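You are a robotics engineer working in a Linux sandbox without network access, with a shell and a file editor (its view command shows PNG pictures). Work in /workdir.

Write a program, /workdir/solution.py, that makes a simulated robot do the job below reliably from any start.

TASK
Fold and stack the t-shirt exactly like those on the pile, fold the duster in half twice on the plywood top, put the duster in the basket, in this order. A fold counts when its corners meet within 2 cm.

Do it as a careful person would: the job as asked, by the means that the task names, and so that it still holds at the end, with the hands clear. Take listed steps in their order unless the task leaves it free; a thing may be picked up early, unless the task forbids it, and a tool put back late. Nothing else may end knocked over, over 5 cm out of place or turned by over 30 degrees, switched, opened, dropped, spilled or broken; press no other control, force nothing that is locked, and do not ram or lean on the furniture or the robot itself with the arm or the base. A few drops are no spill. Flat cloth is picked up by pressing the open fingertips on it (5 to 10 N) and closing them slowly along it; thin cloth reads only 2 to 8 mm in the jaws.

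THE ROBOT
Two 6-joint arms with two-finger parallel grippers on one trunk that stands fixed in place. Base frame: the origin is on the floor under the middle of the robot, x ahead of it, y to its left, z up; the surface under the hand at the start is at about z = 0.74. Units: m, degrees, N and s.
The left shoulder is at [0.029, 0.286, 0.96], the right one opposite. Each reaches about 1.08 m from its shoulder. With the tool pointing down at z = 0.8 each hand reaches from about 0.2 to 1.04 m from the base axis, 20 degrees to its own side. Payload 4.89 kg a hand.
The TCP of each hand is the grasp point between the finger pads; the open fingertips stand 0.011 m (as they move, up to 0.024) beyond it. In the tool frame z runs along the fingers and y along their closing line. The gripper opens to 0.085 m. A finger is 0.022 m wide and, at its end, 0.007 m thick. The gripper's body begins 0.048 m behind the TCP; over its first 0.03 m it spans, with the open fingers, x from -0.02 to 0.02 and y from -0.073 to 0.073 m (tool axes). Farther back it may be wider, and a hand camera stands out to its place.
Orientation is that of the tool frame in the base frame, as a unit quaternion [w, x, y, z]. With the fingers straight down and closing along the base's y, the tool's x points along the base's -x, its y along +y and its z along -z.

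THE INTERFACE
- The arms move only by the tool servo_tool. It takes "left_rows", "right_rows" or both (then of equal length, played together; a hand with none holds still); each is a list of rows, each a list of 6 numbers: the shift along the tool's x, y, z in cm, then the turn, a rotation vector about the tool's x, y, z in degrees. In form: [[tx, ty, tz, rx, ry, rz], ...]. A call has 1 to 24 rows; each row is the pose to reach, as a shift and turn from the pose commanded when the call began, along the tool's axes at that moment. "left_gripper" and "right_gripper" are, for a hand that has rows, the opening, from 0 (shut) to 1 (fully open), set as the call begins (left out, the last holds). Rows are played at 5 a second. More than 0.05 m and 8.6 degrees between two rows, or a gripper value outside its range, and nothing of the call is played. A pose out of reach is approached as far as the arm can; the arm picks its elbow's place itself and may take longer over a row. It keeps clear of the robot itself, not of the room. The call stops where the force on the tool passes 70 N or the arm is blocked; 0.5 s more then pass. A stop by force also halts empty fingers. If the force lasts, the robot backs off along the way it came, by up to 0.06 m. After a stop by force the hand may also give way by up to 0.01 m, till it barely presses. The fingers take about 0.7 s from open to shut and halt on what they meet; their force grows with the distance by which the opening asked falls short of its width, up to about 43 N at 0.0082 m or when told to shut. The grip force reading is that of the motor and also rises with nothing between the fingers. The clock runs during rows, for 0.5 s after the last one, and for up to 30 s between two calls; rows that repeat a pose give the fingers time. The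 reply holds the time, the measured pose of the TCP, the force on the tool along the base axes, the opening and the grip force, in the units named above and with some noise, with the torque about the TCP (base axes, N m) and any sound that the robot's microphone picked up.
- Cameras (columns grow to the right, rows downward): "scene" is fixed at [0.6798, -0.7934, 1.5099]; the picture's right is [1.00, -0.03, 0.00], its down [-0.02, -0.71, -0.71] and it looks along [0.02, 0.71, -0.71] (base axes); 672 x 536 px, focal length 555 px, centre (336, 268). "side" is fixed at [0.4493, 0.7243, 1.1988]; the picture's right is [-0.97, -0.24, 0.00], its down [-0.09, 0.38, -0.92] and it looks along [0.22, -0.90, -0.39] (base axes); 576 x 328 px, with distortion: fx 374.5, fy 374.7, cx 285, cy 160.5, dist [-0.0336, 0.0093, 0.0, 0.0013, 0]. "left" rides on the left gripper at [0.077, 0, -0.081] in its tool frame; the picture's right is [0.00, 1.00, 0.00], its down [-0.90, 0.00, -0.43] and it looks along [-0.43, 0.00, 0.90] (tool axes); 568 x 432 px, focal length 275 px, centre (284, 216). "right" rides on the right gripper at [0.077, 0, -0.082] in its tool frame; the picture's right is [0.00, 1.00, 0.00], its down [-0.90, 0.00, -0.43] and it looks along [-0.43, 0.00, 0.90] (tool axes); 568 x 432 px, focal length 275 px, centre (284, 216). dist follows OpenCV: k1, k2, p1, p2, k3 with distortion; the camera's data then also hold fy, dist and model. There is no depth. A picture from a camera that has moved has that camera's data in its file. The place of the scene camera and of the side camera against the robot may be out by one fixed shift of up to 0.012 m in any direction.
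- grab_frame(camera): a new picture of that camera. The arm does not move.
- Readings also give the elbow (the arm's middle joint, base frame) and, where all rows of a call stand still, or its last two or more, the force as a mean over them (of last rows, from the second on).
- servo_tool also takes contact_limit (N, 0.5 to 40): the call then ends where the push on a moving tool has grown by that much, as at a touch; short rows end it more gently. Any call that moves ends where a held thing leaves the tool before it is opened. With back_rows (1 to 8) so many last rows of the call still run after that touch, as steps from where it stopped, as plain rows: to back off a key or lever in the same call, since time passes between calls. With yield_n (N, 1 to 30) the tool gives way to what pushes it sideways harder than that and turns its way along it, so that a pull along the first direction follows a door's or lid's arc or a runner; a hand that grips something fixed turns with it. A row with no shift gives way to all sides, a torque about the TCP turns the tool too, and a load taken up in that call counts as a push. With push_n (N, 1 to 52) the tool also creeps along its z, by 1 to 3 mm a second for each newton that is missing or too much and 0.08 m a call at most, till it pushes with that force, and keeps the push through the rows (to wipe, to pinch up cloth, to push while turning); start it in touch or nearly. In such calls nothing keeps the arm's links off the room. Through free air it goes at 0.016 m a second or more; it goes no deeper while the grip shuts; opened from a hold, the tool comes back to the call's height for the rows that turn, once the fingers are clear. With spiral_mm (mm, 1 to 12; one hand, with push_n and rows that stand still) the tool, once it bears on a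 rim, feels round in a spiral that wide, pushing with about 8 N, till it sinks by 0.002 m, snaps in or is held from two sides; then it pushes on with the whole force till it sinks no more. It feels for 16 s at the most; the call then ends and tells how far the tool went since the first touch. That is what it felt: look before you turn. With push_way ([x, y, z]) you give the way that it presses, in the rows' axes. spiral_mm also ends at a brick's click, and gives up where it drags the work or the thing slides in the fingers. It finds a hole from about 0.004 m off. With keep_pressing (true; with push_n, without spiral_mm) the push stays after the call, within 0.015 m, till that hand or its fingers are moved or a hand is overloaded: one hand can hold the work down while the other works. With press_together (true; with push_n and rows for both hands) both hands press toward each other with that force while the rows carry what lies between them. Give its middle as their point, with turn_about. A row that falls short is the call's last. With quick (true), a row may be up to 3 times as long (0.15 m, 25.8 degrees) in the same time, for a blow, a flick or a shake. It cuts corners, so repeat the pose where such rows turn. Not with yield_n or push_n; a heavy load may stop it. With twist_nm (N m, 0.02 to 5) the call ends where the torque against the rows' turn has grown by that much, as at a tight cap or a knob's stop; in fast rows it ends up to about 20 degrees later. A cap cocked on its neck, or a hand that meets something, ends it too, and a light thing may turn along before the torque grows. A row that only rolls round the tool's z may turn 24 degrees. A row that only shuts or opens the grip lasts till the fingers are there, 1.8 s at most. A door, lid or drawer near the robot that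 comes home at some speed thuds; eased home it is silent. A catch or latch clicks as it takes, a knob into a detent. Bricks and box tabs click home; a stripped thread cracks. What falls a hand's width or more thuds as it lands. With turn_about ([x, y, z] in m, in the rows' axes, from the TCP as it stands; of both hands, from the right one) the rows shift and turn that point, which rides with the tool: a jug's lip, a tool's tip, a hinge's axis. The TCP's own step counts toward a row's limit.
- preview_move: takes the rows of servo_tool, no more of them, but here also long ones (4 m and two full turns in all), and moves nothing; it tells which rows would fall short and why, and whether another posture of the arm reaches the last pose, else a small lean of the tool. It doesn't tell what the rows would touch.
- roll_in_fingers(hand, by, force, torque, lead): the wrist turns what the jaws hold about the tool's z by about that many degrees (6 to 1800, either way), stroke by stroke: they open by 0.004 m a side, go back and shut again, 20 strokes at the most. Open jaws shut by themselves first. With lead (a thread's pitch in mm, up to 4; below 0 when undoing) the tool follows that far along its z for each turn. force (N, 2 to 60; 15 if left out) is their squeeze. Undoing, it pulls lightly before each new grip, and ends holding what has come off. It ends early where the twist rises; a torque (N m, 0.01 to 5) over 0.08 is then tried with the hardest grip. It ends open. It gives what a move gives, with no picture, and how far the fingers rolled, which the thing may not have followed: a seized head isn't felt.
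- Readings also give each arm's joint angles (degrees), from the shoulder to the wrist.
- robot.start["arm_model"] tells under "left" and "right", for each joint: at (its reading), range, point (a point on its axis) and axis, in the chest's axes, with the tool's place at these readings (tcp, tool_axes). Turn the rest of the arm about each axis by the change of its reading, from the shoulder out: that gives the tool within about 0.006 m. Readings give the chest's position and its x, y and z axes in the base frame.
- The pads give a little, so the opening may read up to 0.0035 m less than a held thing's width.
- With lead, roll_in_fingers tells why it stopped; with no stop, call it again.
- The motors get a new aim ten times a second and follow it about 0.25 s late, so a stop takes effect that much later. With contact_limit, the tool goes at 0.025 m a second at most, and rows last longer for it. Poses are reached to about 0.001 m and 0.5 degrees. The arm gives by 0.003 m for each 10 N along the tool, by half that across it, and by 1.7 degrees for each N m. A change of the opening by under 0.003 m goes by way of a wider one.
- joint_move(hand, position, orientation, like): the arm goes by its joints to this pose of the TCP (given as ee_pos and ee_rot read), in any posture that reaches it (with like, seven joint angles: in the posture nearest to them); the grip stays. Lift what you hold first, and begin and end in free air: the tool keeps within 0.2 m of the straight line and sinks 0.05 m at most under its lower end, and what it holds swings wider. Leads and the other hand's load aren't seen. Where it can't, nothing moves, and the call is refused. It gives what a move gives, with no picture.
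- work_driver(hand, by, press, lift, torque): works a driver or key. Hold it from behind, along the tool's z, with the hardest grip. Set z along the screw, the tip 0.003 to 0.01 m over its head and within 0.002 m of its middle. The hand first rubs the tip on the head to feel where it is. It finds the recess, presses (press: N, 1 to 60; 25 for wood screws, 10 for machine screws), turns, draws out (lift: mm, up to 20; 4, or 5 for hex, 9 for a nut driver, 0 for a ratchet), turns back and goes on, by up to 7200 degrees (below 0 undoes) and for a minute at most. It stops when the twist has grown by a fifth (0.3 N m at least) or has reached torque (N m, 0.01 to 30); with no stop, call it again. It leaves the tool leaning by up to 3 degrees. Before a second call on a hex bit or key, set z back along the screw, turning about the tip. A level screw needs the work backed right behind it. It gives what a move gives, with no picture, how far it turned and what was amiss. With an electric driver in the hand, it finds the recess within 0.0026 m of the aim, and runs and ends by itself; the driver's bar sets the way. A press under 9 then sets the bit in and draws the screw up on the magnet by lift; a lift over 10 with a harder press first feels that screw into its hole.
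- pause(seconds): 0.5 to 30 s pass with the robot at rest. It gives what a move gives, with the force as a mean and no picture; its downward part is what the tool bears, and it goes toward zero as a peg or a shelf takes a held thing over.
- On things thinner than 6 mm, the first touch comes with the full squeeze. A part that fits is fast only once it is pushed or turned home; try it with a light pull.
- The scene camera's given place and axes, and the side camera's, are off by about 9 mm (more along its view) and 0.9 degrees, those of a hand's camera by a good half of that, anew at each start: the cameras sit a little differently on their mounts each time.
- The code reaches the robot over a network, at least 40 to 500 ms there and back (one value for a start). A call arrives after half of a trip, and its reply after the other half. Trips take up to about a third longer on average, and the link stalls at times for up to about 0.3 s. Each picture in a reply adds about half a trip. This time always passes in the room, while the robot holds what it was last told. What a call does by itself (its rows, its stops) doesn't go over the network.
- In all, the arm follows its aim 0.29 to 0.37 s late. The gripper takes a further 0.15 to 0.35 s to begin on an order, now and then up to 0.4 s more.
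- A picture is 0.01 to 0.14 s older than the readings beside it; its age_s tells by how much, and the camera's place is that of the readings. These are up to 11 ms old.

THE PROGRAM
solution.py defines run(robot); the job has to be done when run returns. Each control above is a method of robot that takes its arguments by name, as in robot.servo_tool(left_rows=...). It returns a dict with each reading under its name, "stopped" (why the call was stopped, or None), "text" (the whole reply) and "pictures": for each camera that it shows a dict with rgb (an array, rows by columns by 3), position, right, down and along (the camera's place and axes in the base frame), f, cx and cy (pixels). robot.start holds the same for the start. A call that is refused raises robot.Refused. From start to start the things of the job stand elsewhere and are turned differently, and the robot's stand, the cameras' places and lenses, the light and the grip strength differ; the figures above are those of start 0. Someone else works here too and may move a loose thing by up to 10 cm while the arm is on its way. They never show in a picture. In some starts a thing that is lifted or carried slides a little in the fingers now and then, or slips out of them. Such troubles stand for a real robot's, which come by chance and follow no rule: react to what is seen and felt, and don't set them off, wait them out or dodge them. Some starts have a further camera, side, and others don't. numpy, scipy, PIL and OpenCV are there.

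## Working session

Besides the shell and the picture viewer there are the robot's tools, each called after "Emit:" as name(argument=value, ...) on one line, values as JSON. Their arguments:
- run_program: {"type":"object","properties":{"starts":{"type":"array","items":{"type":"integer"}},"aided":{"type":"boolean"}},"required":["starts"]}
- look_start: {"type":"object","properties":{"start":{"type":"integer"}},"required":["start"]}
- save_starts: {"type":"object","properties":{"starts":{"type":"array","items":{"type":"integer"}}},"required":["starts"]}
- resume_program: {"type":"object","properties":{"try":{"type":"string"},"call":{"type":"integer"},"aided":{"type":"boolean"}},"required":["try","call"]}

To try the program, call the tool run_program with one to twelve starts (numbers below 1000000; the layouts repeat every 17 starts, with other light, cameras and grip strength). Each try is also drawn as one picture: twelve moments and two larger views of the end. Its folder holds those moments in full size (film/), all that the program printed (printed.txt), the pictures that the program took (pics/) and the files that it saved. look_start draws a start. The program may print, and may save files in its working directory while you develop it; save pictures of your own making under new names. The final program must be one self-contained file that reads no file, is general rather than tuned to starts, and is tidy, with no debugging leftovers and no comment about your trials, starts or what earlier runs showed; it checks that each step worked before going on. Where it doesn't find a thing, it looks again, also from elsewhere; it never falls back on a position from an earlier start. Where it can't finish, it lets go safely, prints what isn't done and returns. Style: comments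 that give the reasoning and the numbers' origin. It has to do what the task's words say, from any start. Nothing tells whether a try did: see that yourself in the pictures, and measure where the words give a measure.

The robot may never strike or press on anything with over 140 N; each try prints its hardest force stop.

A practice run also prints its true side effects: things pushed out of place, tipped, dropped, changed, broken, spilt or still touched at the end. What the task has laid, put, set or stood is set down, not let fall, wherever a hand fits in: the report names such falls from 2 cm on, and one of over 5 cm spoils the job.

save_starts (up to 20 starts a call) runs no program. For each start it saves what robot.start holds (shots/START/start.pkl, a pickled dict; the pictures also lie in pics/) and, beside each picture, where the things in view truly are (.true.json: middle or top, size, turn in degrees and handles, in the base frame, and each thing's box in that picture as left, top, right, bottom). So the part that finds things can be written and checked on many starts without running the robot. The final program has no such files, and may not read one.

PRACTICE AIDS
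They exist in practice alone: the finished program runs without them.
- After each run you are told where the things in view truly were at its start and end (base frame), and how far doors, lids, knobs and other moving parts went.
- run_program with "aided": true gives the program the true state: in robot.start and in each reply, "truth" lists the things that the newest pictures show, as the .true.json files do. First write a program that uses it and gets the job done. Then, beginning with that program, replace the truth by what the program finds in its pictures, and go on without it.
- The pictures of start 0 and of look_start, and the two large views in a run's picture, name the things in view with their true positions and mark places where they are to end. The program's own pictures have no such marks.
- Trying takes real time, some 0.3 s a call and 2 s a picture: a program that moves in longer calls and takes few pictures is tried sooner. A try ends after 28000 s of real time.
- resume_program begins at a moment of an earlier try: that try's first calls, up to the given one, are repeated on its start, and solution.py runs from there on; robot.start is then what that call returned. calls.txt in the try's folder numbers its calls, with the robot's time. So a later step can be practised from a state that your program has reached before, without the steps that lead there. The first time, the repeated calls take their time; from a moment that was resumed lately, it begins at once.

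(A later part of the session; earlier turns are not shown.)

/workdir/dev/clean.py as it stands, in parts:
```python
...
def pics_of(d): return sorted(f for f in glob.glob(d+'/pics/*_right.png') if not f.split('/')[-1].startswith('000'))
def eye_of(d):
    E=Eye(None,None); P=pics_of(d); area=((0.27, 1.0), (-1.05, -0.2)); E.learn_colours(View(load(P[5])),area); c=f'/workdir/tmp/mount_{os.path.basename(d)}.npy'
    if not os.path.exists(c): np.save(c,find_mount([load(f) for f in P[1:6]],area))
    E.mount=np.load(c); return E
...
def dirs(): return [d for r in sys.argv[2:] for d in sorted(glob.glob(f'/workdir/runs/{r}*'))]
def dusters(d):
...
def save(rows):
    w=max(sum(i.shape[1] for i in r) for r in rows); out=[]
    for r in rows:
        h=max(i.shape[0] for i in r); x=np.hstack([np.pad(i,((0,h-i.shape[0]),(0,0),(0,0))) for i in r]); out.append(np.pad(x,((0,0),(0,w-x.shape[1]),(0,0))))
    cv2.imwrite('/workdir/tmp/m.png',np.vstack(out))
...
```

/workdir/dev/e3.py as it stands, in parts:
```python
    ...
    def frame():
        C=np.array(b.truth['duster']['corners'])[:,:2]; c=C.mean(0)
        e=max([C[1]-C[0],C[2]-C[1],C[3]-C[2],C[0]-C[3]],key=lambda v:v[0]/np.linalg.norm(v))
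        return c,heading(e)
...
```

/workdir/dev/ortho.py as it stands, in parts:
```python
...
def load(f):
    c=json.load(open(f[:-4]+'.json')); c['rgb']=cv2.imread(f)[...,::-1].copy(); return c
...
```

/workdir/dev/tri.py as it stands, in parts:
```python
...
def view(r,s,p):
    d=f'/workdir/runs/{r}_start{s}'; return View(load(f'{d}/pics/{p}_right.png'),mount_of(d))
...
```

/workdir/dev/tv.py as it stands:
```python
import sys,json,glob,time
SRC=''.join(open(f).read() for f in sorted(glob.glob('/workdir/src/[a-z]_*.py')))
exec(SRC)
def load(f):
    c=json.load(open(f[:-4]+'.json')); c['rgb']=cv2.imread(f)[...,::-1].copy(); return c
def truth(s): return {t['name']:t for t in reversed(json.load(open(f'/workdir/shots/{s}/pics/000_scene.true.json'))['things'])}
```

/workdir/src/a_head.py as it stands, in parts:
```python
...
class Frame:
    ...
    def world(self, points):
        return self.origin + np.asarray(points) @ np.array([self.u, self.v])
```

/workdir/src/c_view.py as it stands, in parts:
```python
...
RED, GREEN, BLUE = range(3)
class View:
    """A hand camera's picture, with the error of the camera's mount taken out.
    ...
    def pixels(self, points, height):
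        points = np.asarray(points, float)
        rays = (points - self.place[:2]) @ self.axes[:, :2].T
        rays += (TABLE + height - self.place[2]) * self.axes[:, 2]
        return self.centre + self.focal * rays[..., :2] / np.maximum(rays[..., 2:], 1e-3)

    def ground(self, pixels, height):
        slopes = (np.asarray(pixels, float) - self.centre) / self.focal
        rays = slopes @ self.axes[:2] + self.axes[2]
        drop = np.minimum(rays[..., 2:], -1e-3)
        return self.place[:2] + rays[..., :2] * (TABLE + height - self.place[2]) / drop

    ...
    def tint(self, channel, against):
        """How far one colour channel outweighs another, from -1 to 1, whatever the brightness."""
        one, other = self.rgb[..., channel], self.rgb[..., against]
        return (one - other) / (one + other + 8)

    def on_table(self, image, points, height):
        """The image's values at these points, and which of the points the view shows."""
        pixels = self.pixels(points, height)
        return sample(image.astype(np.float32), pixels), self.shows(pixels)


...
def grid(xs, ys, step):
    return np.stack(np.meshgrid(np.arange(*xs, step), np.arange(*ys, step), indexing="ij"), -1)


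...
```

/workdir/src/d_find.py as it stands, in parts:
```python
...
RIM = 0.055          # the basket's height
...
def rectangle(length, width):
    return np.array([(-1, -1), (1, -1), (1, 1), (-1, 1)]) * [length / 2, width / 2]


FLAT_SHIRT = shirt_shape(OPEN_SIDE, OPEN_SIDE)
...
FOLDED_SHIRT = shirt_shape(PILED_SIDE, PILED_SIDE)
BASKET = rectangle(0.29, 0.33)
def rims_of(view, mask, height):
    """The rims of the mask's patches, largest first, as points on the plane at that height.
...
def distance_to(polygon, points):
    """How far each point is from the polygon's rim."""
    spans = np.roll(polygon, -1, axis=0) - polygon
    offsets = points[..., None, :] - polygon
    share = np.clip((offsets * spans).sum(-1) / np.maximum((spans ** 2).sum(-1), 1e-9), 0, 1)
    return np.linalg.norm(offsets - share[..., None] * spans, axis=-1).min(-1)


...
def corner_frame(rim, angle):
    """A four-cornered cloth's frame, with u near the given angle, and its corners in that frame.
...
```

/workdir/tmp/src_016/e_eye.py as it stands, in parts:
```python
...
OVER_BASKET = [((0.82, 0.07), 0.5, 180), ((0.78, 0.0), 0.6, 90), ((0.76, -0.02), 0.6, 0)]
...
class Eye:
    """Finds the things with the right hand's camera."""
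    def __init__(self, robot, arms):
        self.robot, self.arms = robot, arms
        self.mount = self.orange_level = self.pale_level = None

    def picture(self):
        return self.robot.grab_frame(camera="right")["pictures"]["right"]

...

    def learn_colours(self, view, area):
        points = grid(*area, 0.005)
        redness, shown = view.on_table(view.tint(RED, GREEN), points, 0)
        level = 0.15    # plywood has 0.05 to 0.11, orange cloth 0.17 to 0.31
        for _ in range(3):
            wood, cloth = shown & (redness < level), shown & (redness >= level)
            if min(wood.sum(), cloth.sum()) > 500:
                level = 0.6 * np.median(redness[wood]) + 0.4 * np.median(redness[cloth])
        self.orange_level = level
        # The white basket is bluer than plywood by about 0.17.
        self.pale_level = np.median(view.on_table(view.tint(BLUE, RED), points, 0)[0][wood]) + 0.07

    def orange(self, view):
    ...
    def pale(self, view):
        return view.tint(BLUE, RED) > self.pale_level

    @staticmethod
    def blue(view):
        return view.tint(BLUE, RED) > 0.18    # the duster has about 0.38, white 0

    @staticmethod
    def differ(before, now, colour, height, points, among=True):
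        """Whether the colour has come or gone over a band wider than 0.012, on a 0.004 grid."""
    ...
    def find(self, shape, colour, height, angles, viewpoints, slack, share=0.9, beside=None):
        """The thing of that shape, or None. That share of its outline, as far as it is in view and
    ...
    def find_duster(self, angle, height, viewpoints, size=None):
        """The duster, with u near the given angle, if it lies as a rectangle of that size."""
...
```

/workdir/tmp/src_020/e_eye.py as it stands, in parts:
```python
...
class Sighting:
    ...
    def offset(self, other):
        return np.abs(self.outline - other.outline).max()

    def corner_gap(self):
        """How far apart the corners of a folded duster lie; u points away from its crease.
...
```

View /workdir/tmp/m.png

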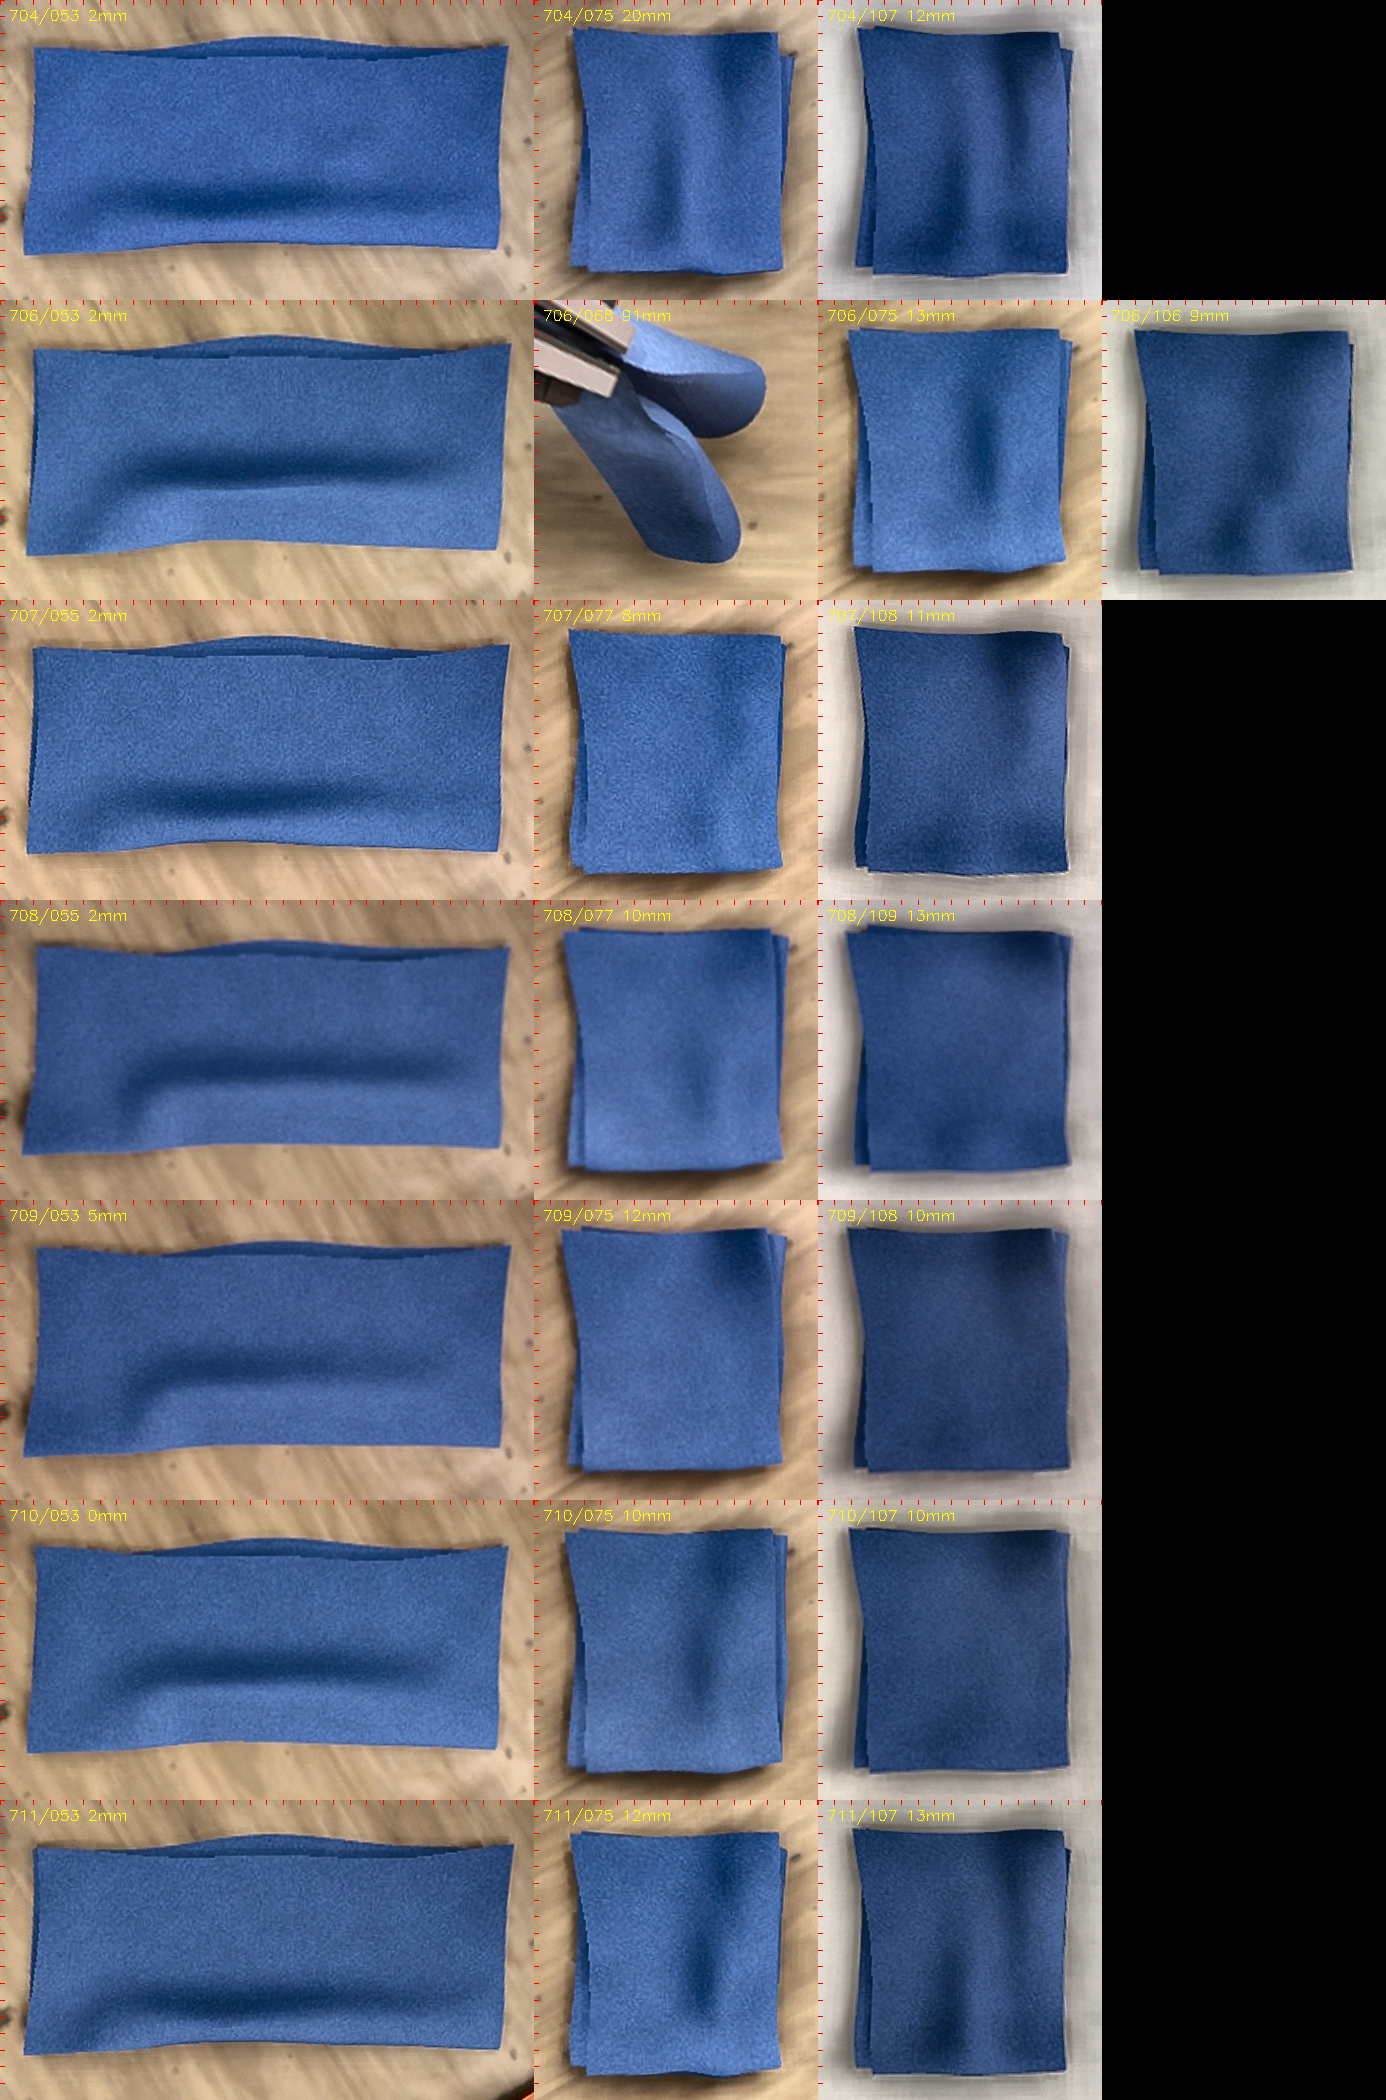

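```bash
cd /workdir; cat > /tmp/a.py <<'E'
import sys; sys.argv=['x','none']
exec(open('/workdir/dev/clean.py').read())
d='/workdir/runs/037_start705'; E=eye_of(d); out=[];out2=[]
for f in pics_of(d)[6:]:
    V=View(load(f),E.mount); t=V.tint(BLUE,RED); m=E.blue(V); im=cv2.imread(f); out.append(im); out2.append(cv2.applyColorMap(np.clip((t+0.3)*300,0,255).astype('u1'),cv2.COLORMAP_JET)*(1-0*m[...,None]).astype('u1'))
    c=V.pixels(np.array([0.852,0.065]),0.005).astype(int); print(f[-14:],V.rgb[c[1],c[0]],t[c[1],c[0]])
    for r,w in rims_of(V,m,0.007):
        fr,cs=corner_frame(r,0); sh=rectangle(*(2*np.abs(cs).mean(0))); print(len(r),w,r.mean(0),np.ptp(sh,axis=0),distance_to(fr.world(sh),r).max())
        for p in V.pixels(r,0.007).astype(int): out2[-1][p[1],p[0]]=0
save([out,out2])
E
python3 /tmp/a.py
```

```text
/030_right.png [ 39.630894  86.66761  165.61937 ] 0.59080106
1067 False [0.85832664 0.1316999 ] [0.34559185 0.38481613] 0.028508912164793277
/033_right.png [ 42.38728   90.401115 173.18788 ] 0.5850408
585 False [0.81247559 0.03756683] [0.86407332 0.07050999] 0.30971906585201253
/035_right.png [ 38.765736  83.894226 160.5554  ] 0.58744454
618 False [0.75849914 0.10403888] [0.28922696 0.45914171] 0.09466725152792042
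```

View /workdir/tmp/m.png

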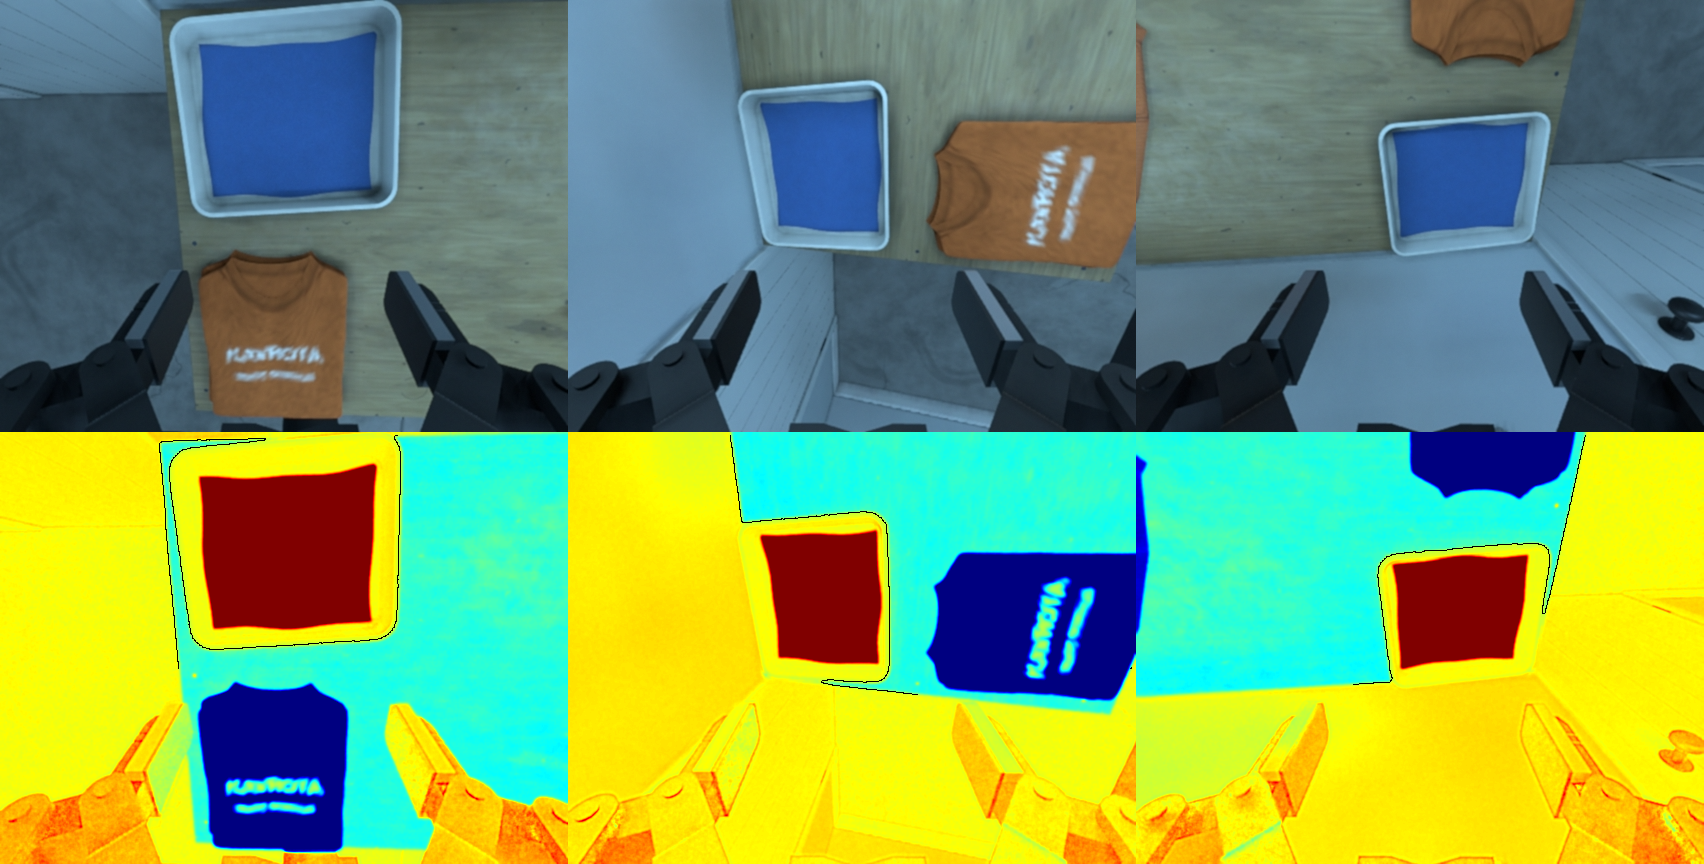

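```bash
cd /workdir; cat dev/survey.py; ls shots/0/pics; du -sh shots/0
```

```text
class _Stop(Exception): pass
def run(robot):
    job=Job(robot)
    def pinch(*a,**k): raise _Stop
    job.arms.pinch=pinch
    for f in (job.fold_and_stack_shirt,job.fold_duster):
        try: f()
        except _Stop: job.arms.go({h:at_height(job.arms.at[h],0.2) for h in HANDS})
    job.find_basket(); job.find_pile(); job.find_shirt(FLAT_SHIRT, range(-180, 180, 5))
000_left.json
000_left.png
000_left.true.json
000_right.json
000_right.png
000_right.true.json
000_scene.json
000_scene.png
000_scene.true.json
000_side.json
000_side.png
000_side.true.json
4.4M	shots/0
```

Emit:
save_starts(starts=[705,2001,2002,2003,2004,2005,2006,2007,2008,2009,2010,2011,2012,2013,2014,2015,2016,2017,2018,2019])

```text
shots/705: start.pkl, pics/000_scene.true.json, pics/000_right.true.json, pics/000_left.true.json, pics/000_side.true.json
shots/2001: start.pkl, pics/000_scene.true.json, pics/000_right.true.json, pics/000_left.true.json, pics/000_side.true.json
shots/2002: start.pkl, pics/000_scene.true.json, pics/000_right.true.json, pics/000_left.true.json, pics/000_side.true.json
shots/2003: start.pkl, pics/000_scene.true.json, pics/000_right.true.json, pics/000_left.true.json, pics/000_side.true.json
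shots/2004: start.pkl, pics/000_scene.true.json, pics/000_right.true.json, pics/000_left.true.json, pics/000_side.true.json
shots/2005: start.pkl, pics/000_scene.true.json, pics/000_right.true.json, pics/000_left.true.json, pics/000_side.true.json
shots/2006: start.pkl, pics/000_scene.true.json, pics/000_right.true.json, pics/000_left.true.json, pics/000_side.true.json
shots/2007: start.pkl, pics/000_scene.true.json, pics/000_right.true.json, pics/000_left.true.json, pics/000_side.true.json
shots/2008: start.pkl, pics/000_scene.true.json, pics/000_right.true.json, pics/000_left.true.json, pics/000_side.true.json
shots/2009: start.pkl, pics/000_scene.true.json, pics/000_right.true.json, pics/000_left.true.json, pics/000_side.true.json
shots/2010: start.pkl, pics/000_scene.true.json, pics/000_right.true.json, pics/000_left.true.json, pics/000_side.true.json
shots/2011: start.pkl, pics/000_scene.true.json, pics/000_right.true.json, pics/000_left.true.json, pics/000_side.true.json
shots/2012: start.pkl, pics/000_scene.true.json, pics/000_right.true.json, pics/000_left.true.json, pics/000_side.true.json
shots/2013: start.pkl, pics/000_scene.true.json, pics/000_right.true.json, pics/000_left.true.json, pics/000_side.true.json
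shots/2014: start.pkl, pics/000_scene.true.json, pics/000_right.true.json, pics/000_left.true.json, pics/000_side.true.json
shots/2015: start.pkl, pics/000_scene.true.json, pics/000_right.true.json, pics/000_left.true.json, pics/000_side.true.json
shots/2016: start.pkl, pics/000_scene.true.json, pics/000_right.true.json, pics/000_left.true.json, pics/000_side.true.json
shots/2017: start.pkl, pics/000_scene.true.json, pics/000_right.true.json, pics/000_left.true.json, pics/000_side.true.json
shots/2018: start.pkl, pics/000_scene.true.json, pics/000_right.true.json, pics/000_left.true.json, pics/000_side.true.json
shots/2019: start.pkl, pics/000_scene.true.json, pics/000_right.true.json, pics/000_left.true.json, pics/000_side.true.json
```

```bash
cd /workdir; ls shots | tr '\n' ' '; python3 - <<'E'
import cv2,glob,numpy as np
F=sorted(glob.glob('/workdir/shots/*/pics/000_right.png'),key=lambda f:int(f.split('/')[3]))[17:]
o=[]
for f in F:
    im=cv2.resize(cv2.imread(f),None,fx=.6,fy=.6,interpolation=cv2.INTER_AREA); cv2.putText(im,f.split('/')[3],(4,16),0,.5,(0,255,255),1); o.append(im)
while len(o)%5:o.append(0*o[0])
cv2.imwrite('/workdir/tmp/m.png',np.vstack([np.hstack(o[i:i+5]) for i in range(0,len(o),5)]))
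E
```

```text
0 1 10 11 12 13 14 15 16 2 2001 2002 2003 2004 2005 2006 2007 2008 2009 2010 2011 2012 2013 2014 2015 2016 2017 2018 2019 3 4 5 6 7 705 8 9 
```

View /workdir/tmp/m.png

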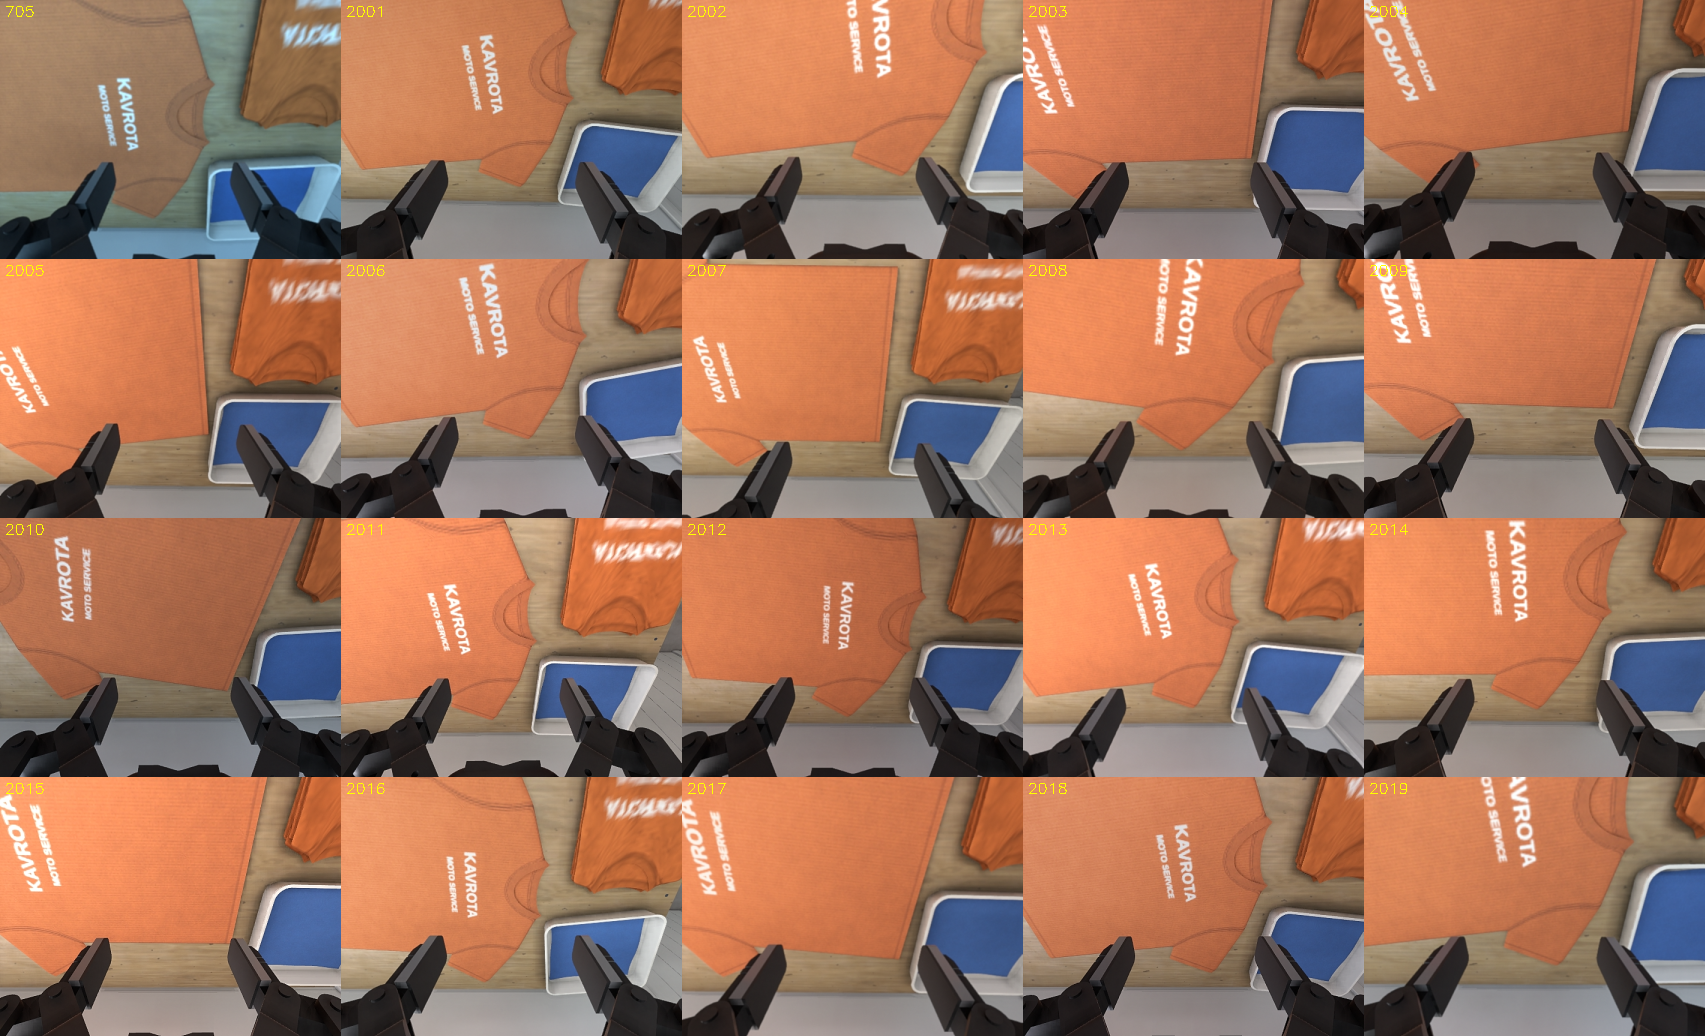

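```bash
cd /workdir; cat > /tmp/a.py <<'E'
import sys; sys.argv=['x','none']
exec(open('/workdir/dev/clean.py').read())
np.set_printoptions(precision=3,suppress=True,linewidth=200)
def stats(f):
    V=View(load(f)); rgb=V.picture['rgb'].astype(float); h,w=rgb.shape[:2]
    yy,xx=np.mgrid[:h,:w]; x=(xx-V.centre[0])/V.focal; y=(yy-V.centre[1])/V.focal
    P=grid((0.27,1.0),(-1.05,0.25),0.005); c,sh=V.on_table(rgb,P,0); c=c[sh]
    L=np.log(c+4); a=L[:,0]-L[:,1]; b=L[:,2]-L[:,1]
    fing=(np.abs(np.abs(x)-0.62)<0.05)&(np.abs(y-0.56)<0.05); F=rgb[fing].mean(0)
    return rgb.reshape(-1,3).mean(0),F,a,b
out=[]
for s in ('705','704'):
  for f in sorted(glob.glob(f'/workdir/runs/037_start{s}/pics/*_right.png'))[:10]:
    m,F,a,b=stats(f); H,ea,eb=np.histogram2d(a,b,[np.arange(-1,1.2,.02),np.arange(-1,1,.02)]); H=cv2.GaussianBlur(H,(0,0),1.2)
    pk=np.argwhere((H==cv2.dilate(H,np.ones((7,7))))&(H>H.max()*0.01))
    print(s,f[-13:-10],'mean',m.round(0),'finger',F.round(1),np.log((F[[0,2]])/(F[1])).round(2),'peaks',[(round(ea[i],2),round(eb[j],2)) for i,j in pk.tolist()].__repr__().replace('np.float64',''))
    if s=='705': out.append(cv2.resize(cv2.imread(f),None,fx=.7,fy=.7,interpolation=cv2.INTER_AREA))
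save([out[:5],out[5:]])
for cam in('left','right','scene','side'):
    F=glob.glob(f'/workdir/shots/*/pics/000_{cam}.png')+glob.glob(f'/workdir/runs/037*/pics/000_{cam}.png'); M=np.array([cv2.imread(f)[...,::-1].reshape(-1,3).mean(0) for f in F]); r=np.log(M[:,2]/M[:,0]); o=np.argsort(r)
    print(cam,[(F[i].split('/')[3][-4:],round(float(r[i]),2)) for i in np.r_[o[:3],o[len(o)//2],o[-5:]]],'bright',np.percentile(M.mean(1),[0,50,100]).round())
E
python3 /tmp/a.py
```

```text
705 000 mean [118. 111. 101.] finger [19.9 28.2 35.1] [-0.35  0.22] peaks [((-0.16), (-0.1)), ((-0.16), (0.06)), ((0.22), (-0.24)), ((0.28), (-0.42))]
705 002 mean [114. 118. 114.] finger [20.7 30.2 38. ] [-0.38  0.23] peaks [((-0.72), (0.6)), ((-0.18), (-0.08)), ((0.22), (-0.26)), ((0.28), (-0.42))]
705 005 mean [124. 112.  95.] finger [19.3 26.1 31.9] [-0.3  0.2] peaks [((-0.18), (-0.1)), ((0.22), (-0.26))]
705 007 mean [118. 110.  98.] finger [20.  27.8 34.6] [-0.33  0.22] peaks [((-0.16), (-0.1)), ((0.22), (-0.24))]
705 010 mean [122. 108.  92.] finger [34.4 47.1 56.8] [-0.32  0.19] peaks [((-0.16), (-0.1)), ((-0.16), (0.06)), ((0.22), (-0.24))]
705 012 mean [ 98. 100.  98.] finger [37.1 53.1 64.3] [-0.36  0.19] peaks [((-0.16), (-0.1)), ((-0.14), (0.06)), ((0.22), (-0.24)), ((0.3), (-0.42))]
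705 015 mean [110. 113. 110.] finger [19.4 28.6 36.1] [-0.39  0.23] peaks [((-0.72), (0.6)), ((-0.28), (0.1)), ((-0.18), (-0.08)), ((0.22), (-0.24)), ((0.3), (-0.42))]
705 030 mean [ 76.  96. 106.] finger [18.8 29.6 37.5] [-0.45  0.24] peaks [((-0.74), (0.62)), ((-0.32), (0.14)), ((-0.18), (-0.06)), ((0.3), (-0.42))]
705 033 mean [ 89. 112. 126.] finger [31.5 44.8 54.6] [-0.35  0.2 ] peaks [((-0.72), (0.6)), ((-0.32), (0.14)), ((-0.18), (-0.08)), ((0.02), (-0.04)), ((0.3), (-0.42))]
705 035 mean [ 81. 105. 117.] finger [17.6 26.5 33.6] [-0.41  0.24] peaks [((-0.74), (0.62)), ((-0.32), (0.14)), ((-0.18), (-0.08)), ((0.3), (-0.42))]
704 000 mean [151. 109.  91.] finger [29.7 25.9 25.8] [ 0.14 -0.  ] peaks [((-0.36), (0.46)), ((0.02), (-0.02)), ((0.16), (-0.24)), ((0.52), (-0.38)), ((0.62), (-0.58))]
704 002 mean [152. 114.  95.] finger [29.7 27.2 27.7] [0.09 0.02] peaks [((-0.36), (0.46)), ((0.02), (-0.02)), ((0.14), (-0.22)), ((0.52), (-0.38)), ((0.62), (-0.58))]
704 005 mean [155. 100.  73.] finger [24.5 20.1 19.6] [ 0.2  -0.02] peaks [((0.12), (-0.04)), ((0.14), (-0.24)), ((0.54), (-0.4))]
704 007 mean [156. 105.  81.] finger [27.6 23.8 24. ] [0.15 0.01] peaks [((0.08), (-0.04)), ((0.16), (-0.24)), ((0.52), (-0.38))]
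704 010 mean [141.  89.  65.] finger [32.2 29.  30.2] [0.1  0.04] peaks [((0.06), (-0.02)), ((0.16), (-0.24)), ((0.54), (-0.4))]
704 012 mean [130.  95.  80.] finger [40.5 39.2 41.7] [0.03 0.06] peaks [((-0.38), (0.46)), ((0.06), (-0.04)), ((0.16), (-0.24)), ((0.54), (-0.38)), ((0.62), (-0.58))]
704 015 mean [150. 112.  94.] finger [29.  26.4 26.9] [0.09 0.02] peaks [((-0.36), (0.46)), ((0.02), (-0.02)), ((0.16), (-0.24)), ((0.52), (-0.38)), ((0.62), (-0.58))]
704 030 mean [114. 101.  95.] finger [32.5 31.  32.2] [0.05 0.04] peaks [((-0.36), (0.46)), ((0.02), (-0.02)), ((0.14), (-0.2)), ((0.3), (-0.16)), ((0.62), (-0.58))]
704 035 mean [80. 85. 99.] finger [18.1 17.7 19.4] [0.02 0.09] peaks [((-0.38), (0.46)), ((-0.2), (0.34)), ((0.0), (0.0)), ((0.14), (-0.18))]
704 053 mean [127. 114. 106.] finger [33.  29.9 30.9] [0.1  0.03] peaks [((-0.36), (0.46)), ((0.04), (-0.04)), ((0.14), (-0.22))]
left [('t711', -0.45), ('12', -0.44), ('8', -0.44), ('2006', -0.3), ('7', -0.17), ('9', -0.16), ('2002', -0.16), ('2015', -0.13), ('2010', -0.09)] bright [ 89. 110. 151.]
right [('t711', -0.69), ('t709', -0.68), ('2005', -0.67), ('11', -0.56), ('2010', -0.47), ('2006', -0.47), ('9', -0.45), ('705', -0.16), ('t705', -0.16)] bright [102. 124. 150.]
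scene [('13', -0.39), ('t711', -0.38), ('9', -0.36), ('2006', -0.29), ('6', -0.2), ('5', -0.19), ('2017', -0.15), ('15', -0.14), ('16', -0.11)] bright [ 94. 125. 152.]
side [('3', -0.49), ('2008', -0.4), ('t707', -0.39), ('2014', -0.24), ('2', -0.18), ('2010', -0.18), ('11', -0.18), ('2002', -0.13), ('15', -0.09)] bright [ 98. 132. 149.]
```

View /workdir/tmp/m.png

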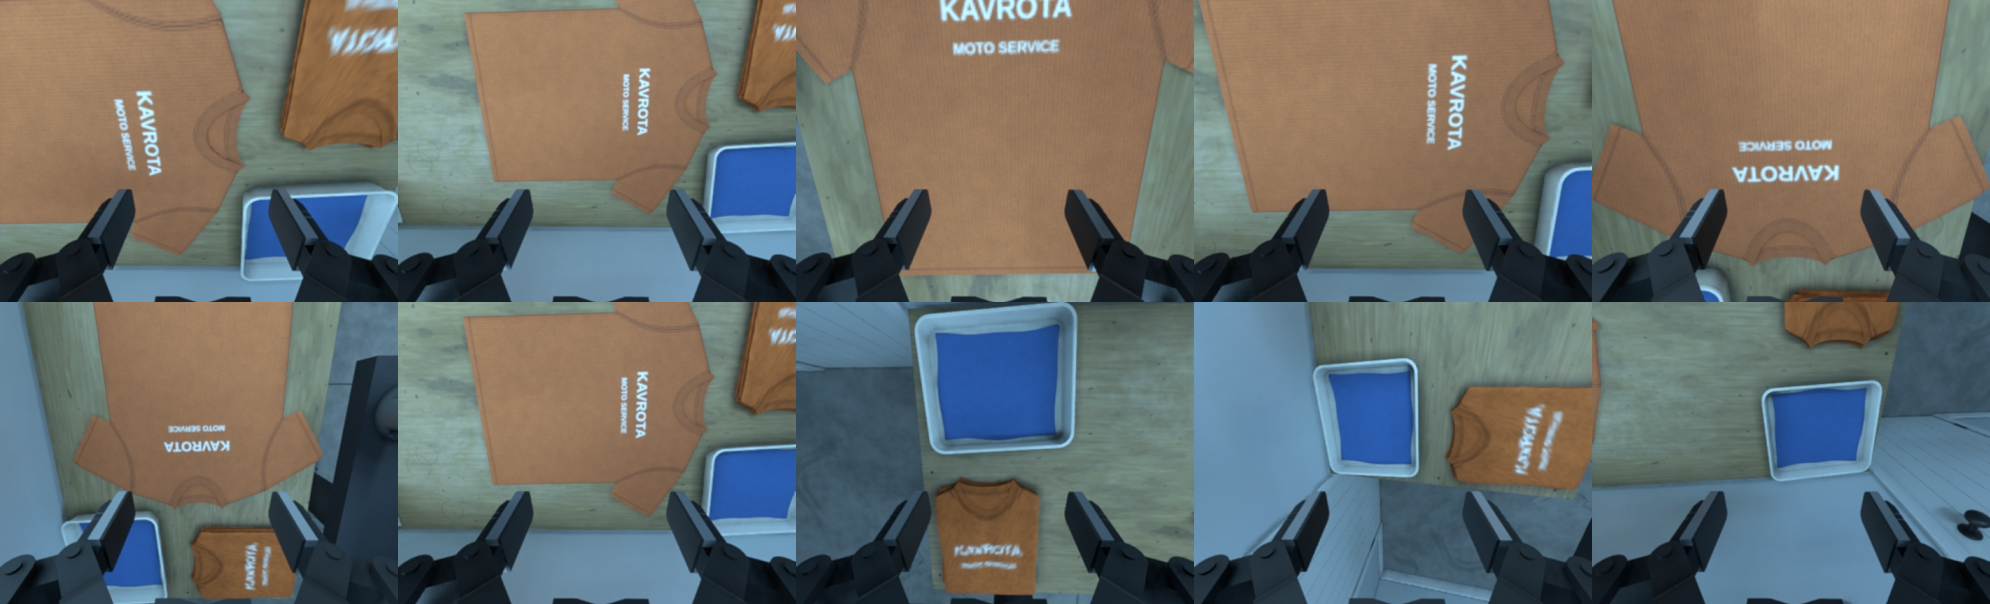

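```bash
cd /workdir; cat > dev/sub.py <<'E'
def sub(f,a,b):
    f='/workdir/src/'+f; s=open(f).read(); assert s.count(a)==1,(f,a,s.count(a)); open(f,'w').write(s.replace(a,b))
E
python3 - <<'E'
exec(open('/workdir/dev/sub.py').read())
sub('e_eye.py','self.mount = self.orange_level = self.pale_level = None','self.mount = self.orange_level = self.wood_blueness = None')
sub('e_eye.py','''    def learn_colours(self, view, area):
        points''','''    def learn_colours(self, view, area):
        """A colour cast shifts all tints alike, so they are told against the plywood's. The area is
        about half plywood and half shirt, which is redder by 0.18."""
        points''')
sub('e_eye.py','''        level = 0.15    # plywood has 0.05 to 0.11, orange cloth 0.17 to 0.31
        for _ in range(3):
            wood, cloth = redness[shown & (redness < level)], redness[shown & (redness >= level)]
            if min(len(wood), len(cloth)) > 500:
                level = 0.6 * np.median(wood) + 0.4 * np.median(cloth)
        self.orange_level = level
        # The white basket is bluer than plywood by about 0.17.
        self.pale_level = np.median(blueness[shown & (redness < level)]) + 0.07
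''','''        redness, blueness = redness[shown], blueness[shown]
        wood = redness <= np.mean(np.percentile(redness, [15, 85]))
        self.orange_level = 0.6 * np.median(redness[wood]) + 0.4 * np.median(redness[~wood])
        self.wood_blueness = np.median(blueness[wood])
''')
sub('e_eye.py','''        return view.tint(BLUE, RED) > self.pale_level

    @staticmethod
    def blue(view):
        return view.tint(BLUE, RED) > 0.18    # the duster has about 0.38, white 0
''','''        return view.tint(BLUE, RED) > self.wood_blueness + 0.07    # the basket has 0.17 more

    def blue(self, view):
        return view.tint(BLUE, RED) > self.wood_blueness + 0.36    # the duster has 0.55 more
''')
E
cat > dev/cast.py <<'E'
"""perception under simulated camera faults"""
import sys; sys.argv=['x','none']+sys.argv[1:]
exec(open('/workdir/dev/clean.py').read())
rng=np.random.default_rng(0); area=((0.27, 1.0), (-1.05, -0.2))
CASES={'plain':{}, 'cyan':dict(g=(.73,1,1.15)),'warm':dict(g=(1.2,1,.75)),'magenta':dict(g=(1.1,.8,1.1)),'green':dict(g=(.85,1.15,.85)),'dark+grain':dict(g=(.45,)*3,n=5),'grain':dict(n=12),'bright1.25':dict(g=(1.25,)*3),'bright1.5':dict(g=(1.5,)*3),'blur':dict(b=2)}
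for d in dirs():
    P=pics_of(d); mount=eye_of(d).mount; D=[(f,S) for f,V,S in dusters(d) if S.corner_gap()<0.05]; ref=None
    def aim(f): V=View(load(f)); return V.ground(V.centre+[0,-V.focal*np.tan(np.radians(15.5))],0),V.place[2]
    B=[f for f in P[6:] if np.linalg.norm(aim(f)[0]-OVER_BASKET[0][0])<0.02 and aim(f)[1]>1.15]
    for name,c in CASES.items():
        def ld(f):
            p=load(f); x=p['rgb']*np.float32(c.get('g',1))
            if 'b' in c: x=cv2.GaussianBlur(x,(0,0),c['b'])
            p['rgb']=np.clip(x+rng.normal(0,c.get('n',0)+1e-6,x.shape),0,255).round().astype('u1'); return p
        E=Eye(None,None); E.mount=mount; E.views=lambda v:[View(ld(f),mount) for f in v]; E.learn_colours(View(ld(P[5])),area)
        moved=E.differ(View(ld(P[0])),View(ld(P[5])),E.orange,0,grid(*area,0.004))
        pile=E.find(FOLDED_SHIRT,E.orange,0.02,range(-45,46,3),[B[0]],0.025)
        R=[pile,E.find(FLAT_SHIRT,E.orange,0.003,range(-180,180,5),[P[5]],0.02,beside=pile),E.find_duster(0,[B[0]],0.016),E.find(BASKET,E.pale,RIM,range(-45,46,3),[B[-1]],0.015,0.45)]+[E.find_duster(S.frame.angle,[f],0.05,S.size) for f,S in D]
        ref=ref or R
        print(d[-3:],f'{name:11}',f'{E.orange_level:.2f} {E.wood_blueness:.2f}','MOVED' if moved else '',[r and q and round(float(1000*r.offset(q)),1) for r,q in zip(R,ref)],'gaps',[r and round(1000*r.corner_gap()) for r in R[4:]])
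E
time python3 dev/cast.py 037_start704 037_start705 037_start711
```

```text
704 plain       0.15 -0.16  [None, 0.0, 0.0, 0.0, 0.0, 0.0, 0.0] gaps [3, 20, 12]
704 cyan        -0.00 0.06  [None, 0.0, 1.9, 0.1, 0.0, 1.4, 0.5] gaps [6, 17, 14]
704 warm        0.24 -0.37  [None, 0.3, 0.0, 0.1, 0.0, 0.0, 0.5] gaps [5, 20, 14]
704 magenta     0.29 -0.16  [None, 0.0, 0.0, 0.1, 0.0, 0.0, 0.0] gaps [3, 20, 12]
704 green       0.00 -0.16  [None, 0.1, 0.0, 0.0, 0.0, 0.0, 0.0] gaps [4, 20, 13]
704 dark+grain  0.14 -0.15  [None, 0.2, 2.2, 1.4, 0.4, 0.9, 0.8] gaps [5, 18, 15]
704 grain       0.15 -0.16  [None, 0.6, 1.1, 1.1, 1.3, 1.2, 1.1] gaps [5, 18, 13]
704 bright1.25  0.14 -0.16  [None, 0.1, 0.0, 0.2, 0.0, 0.5, 0.0] gaps [3, 20, 12]
704 bright1.5   0.13 -0.16  [None, 1.3, 0.0, 0.2, 0.0, 0.0, 0.0] gaps [3, 20, 13]
704 blur        0.15 -0.16  [None, 0.7, 2.2, 2.2, 0.9, 1.1, 1.0] gaps [5, 18, 12]
705 plain       -0.01 0.05  [None, 0.0, 0.0, 0.0] gaps []
705 cyan        -0.15 0.26  [None, 0.0, 2.3, 0.9] gaps []
705 warm        0.08 -0.18  [None, 0.0, 0.0, 6.6] gaps []
705 magenta     0.15 0.05  [None, 0.0, 0.0, 0.2] gaps []
705 green       -0.15 0.05  [None, 0.1, 0.0, 0.1] gaps []
705 dark+grain  -0.00 0.05  [None, 0.1, 1.6, 10.2] gaps []
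705 grain       -0.00 0.05  [None, 0.1, 2.2, 12.0] gaps []
705 bright1.25  -0.01 0.05  [None, 0.0, 0.0, 0.1] gaps []
705 bright1.5   -0.00 0.05  [None, 0.0, 0.0, 0.3] gaps []
705 blur        -0.00 0.05  [None, 0.5, 2.1, 12.8] gaps []
711 plain       0.16 -0.21  [None, 0.0, 0.0, 0.0, 0.0, 0.0, 0.0] gaps [1, 11, 13]
711 cyan        0.01 0.01  [None, 0.1, 1.4, 1.0, 0.4, 0.9, 0.8] gaps [1, 11, 12]
711 warm        0.30 -0.42  [None, 1.9, 0.0, 0.2, 0.4, 0.9, 0.8] gaps [1, 11, 11]
711 magenta     0.30 -0.21  [None, 0.0, 2.0, 0.0, 0.0, 0.0, 0.0] gaps [1, 11, 13]
711 green       0.01 -0.21  [None, 0.0, 0.0, 0.9, 0.4, 0.0, 0.0] gaps [1, 11, 13]
711 dark+grain  0.15 -0.20  [None, 0.1, 1.8, 1.0, 0.9, 0.7, 0.9] gaps [4, 13, 12]
711 grain       0.16 -0.21  [None, 0.6, 2.5, 0.7, 1.2, 0.4, 1.0] gaps [2, 12, 10]
711 bright1.25  0.16 -0.21  [None, 0.1, 2.0, 0.3, 0.0, 0.0, 0.5] gaps [1, 11, 12]
711 bright1.5   0.17 -0.23  [None, 0.4, 3.0, 0.9, 0.9, 0.4, 0.6] gaps [4, 11, 12]
711 blur        0.16 -0.21  [None, 1.4, 3.1, 1.8, 0.9, 0.9, 1.0] gaps [1, 8, 4]
real	0m12.548s
user	0m12.435s
sys	0m0.306s
```

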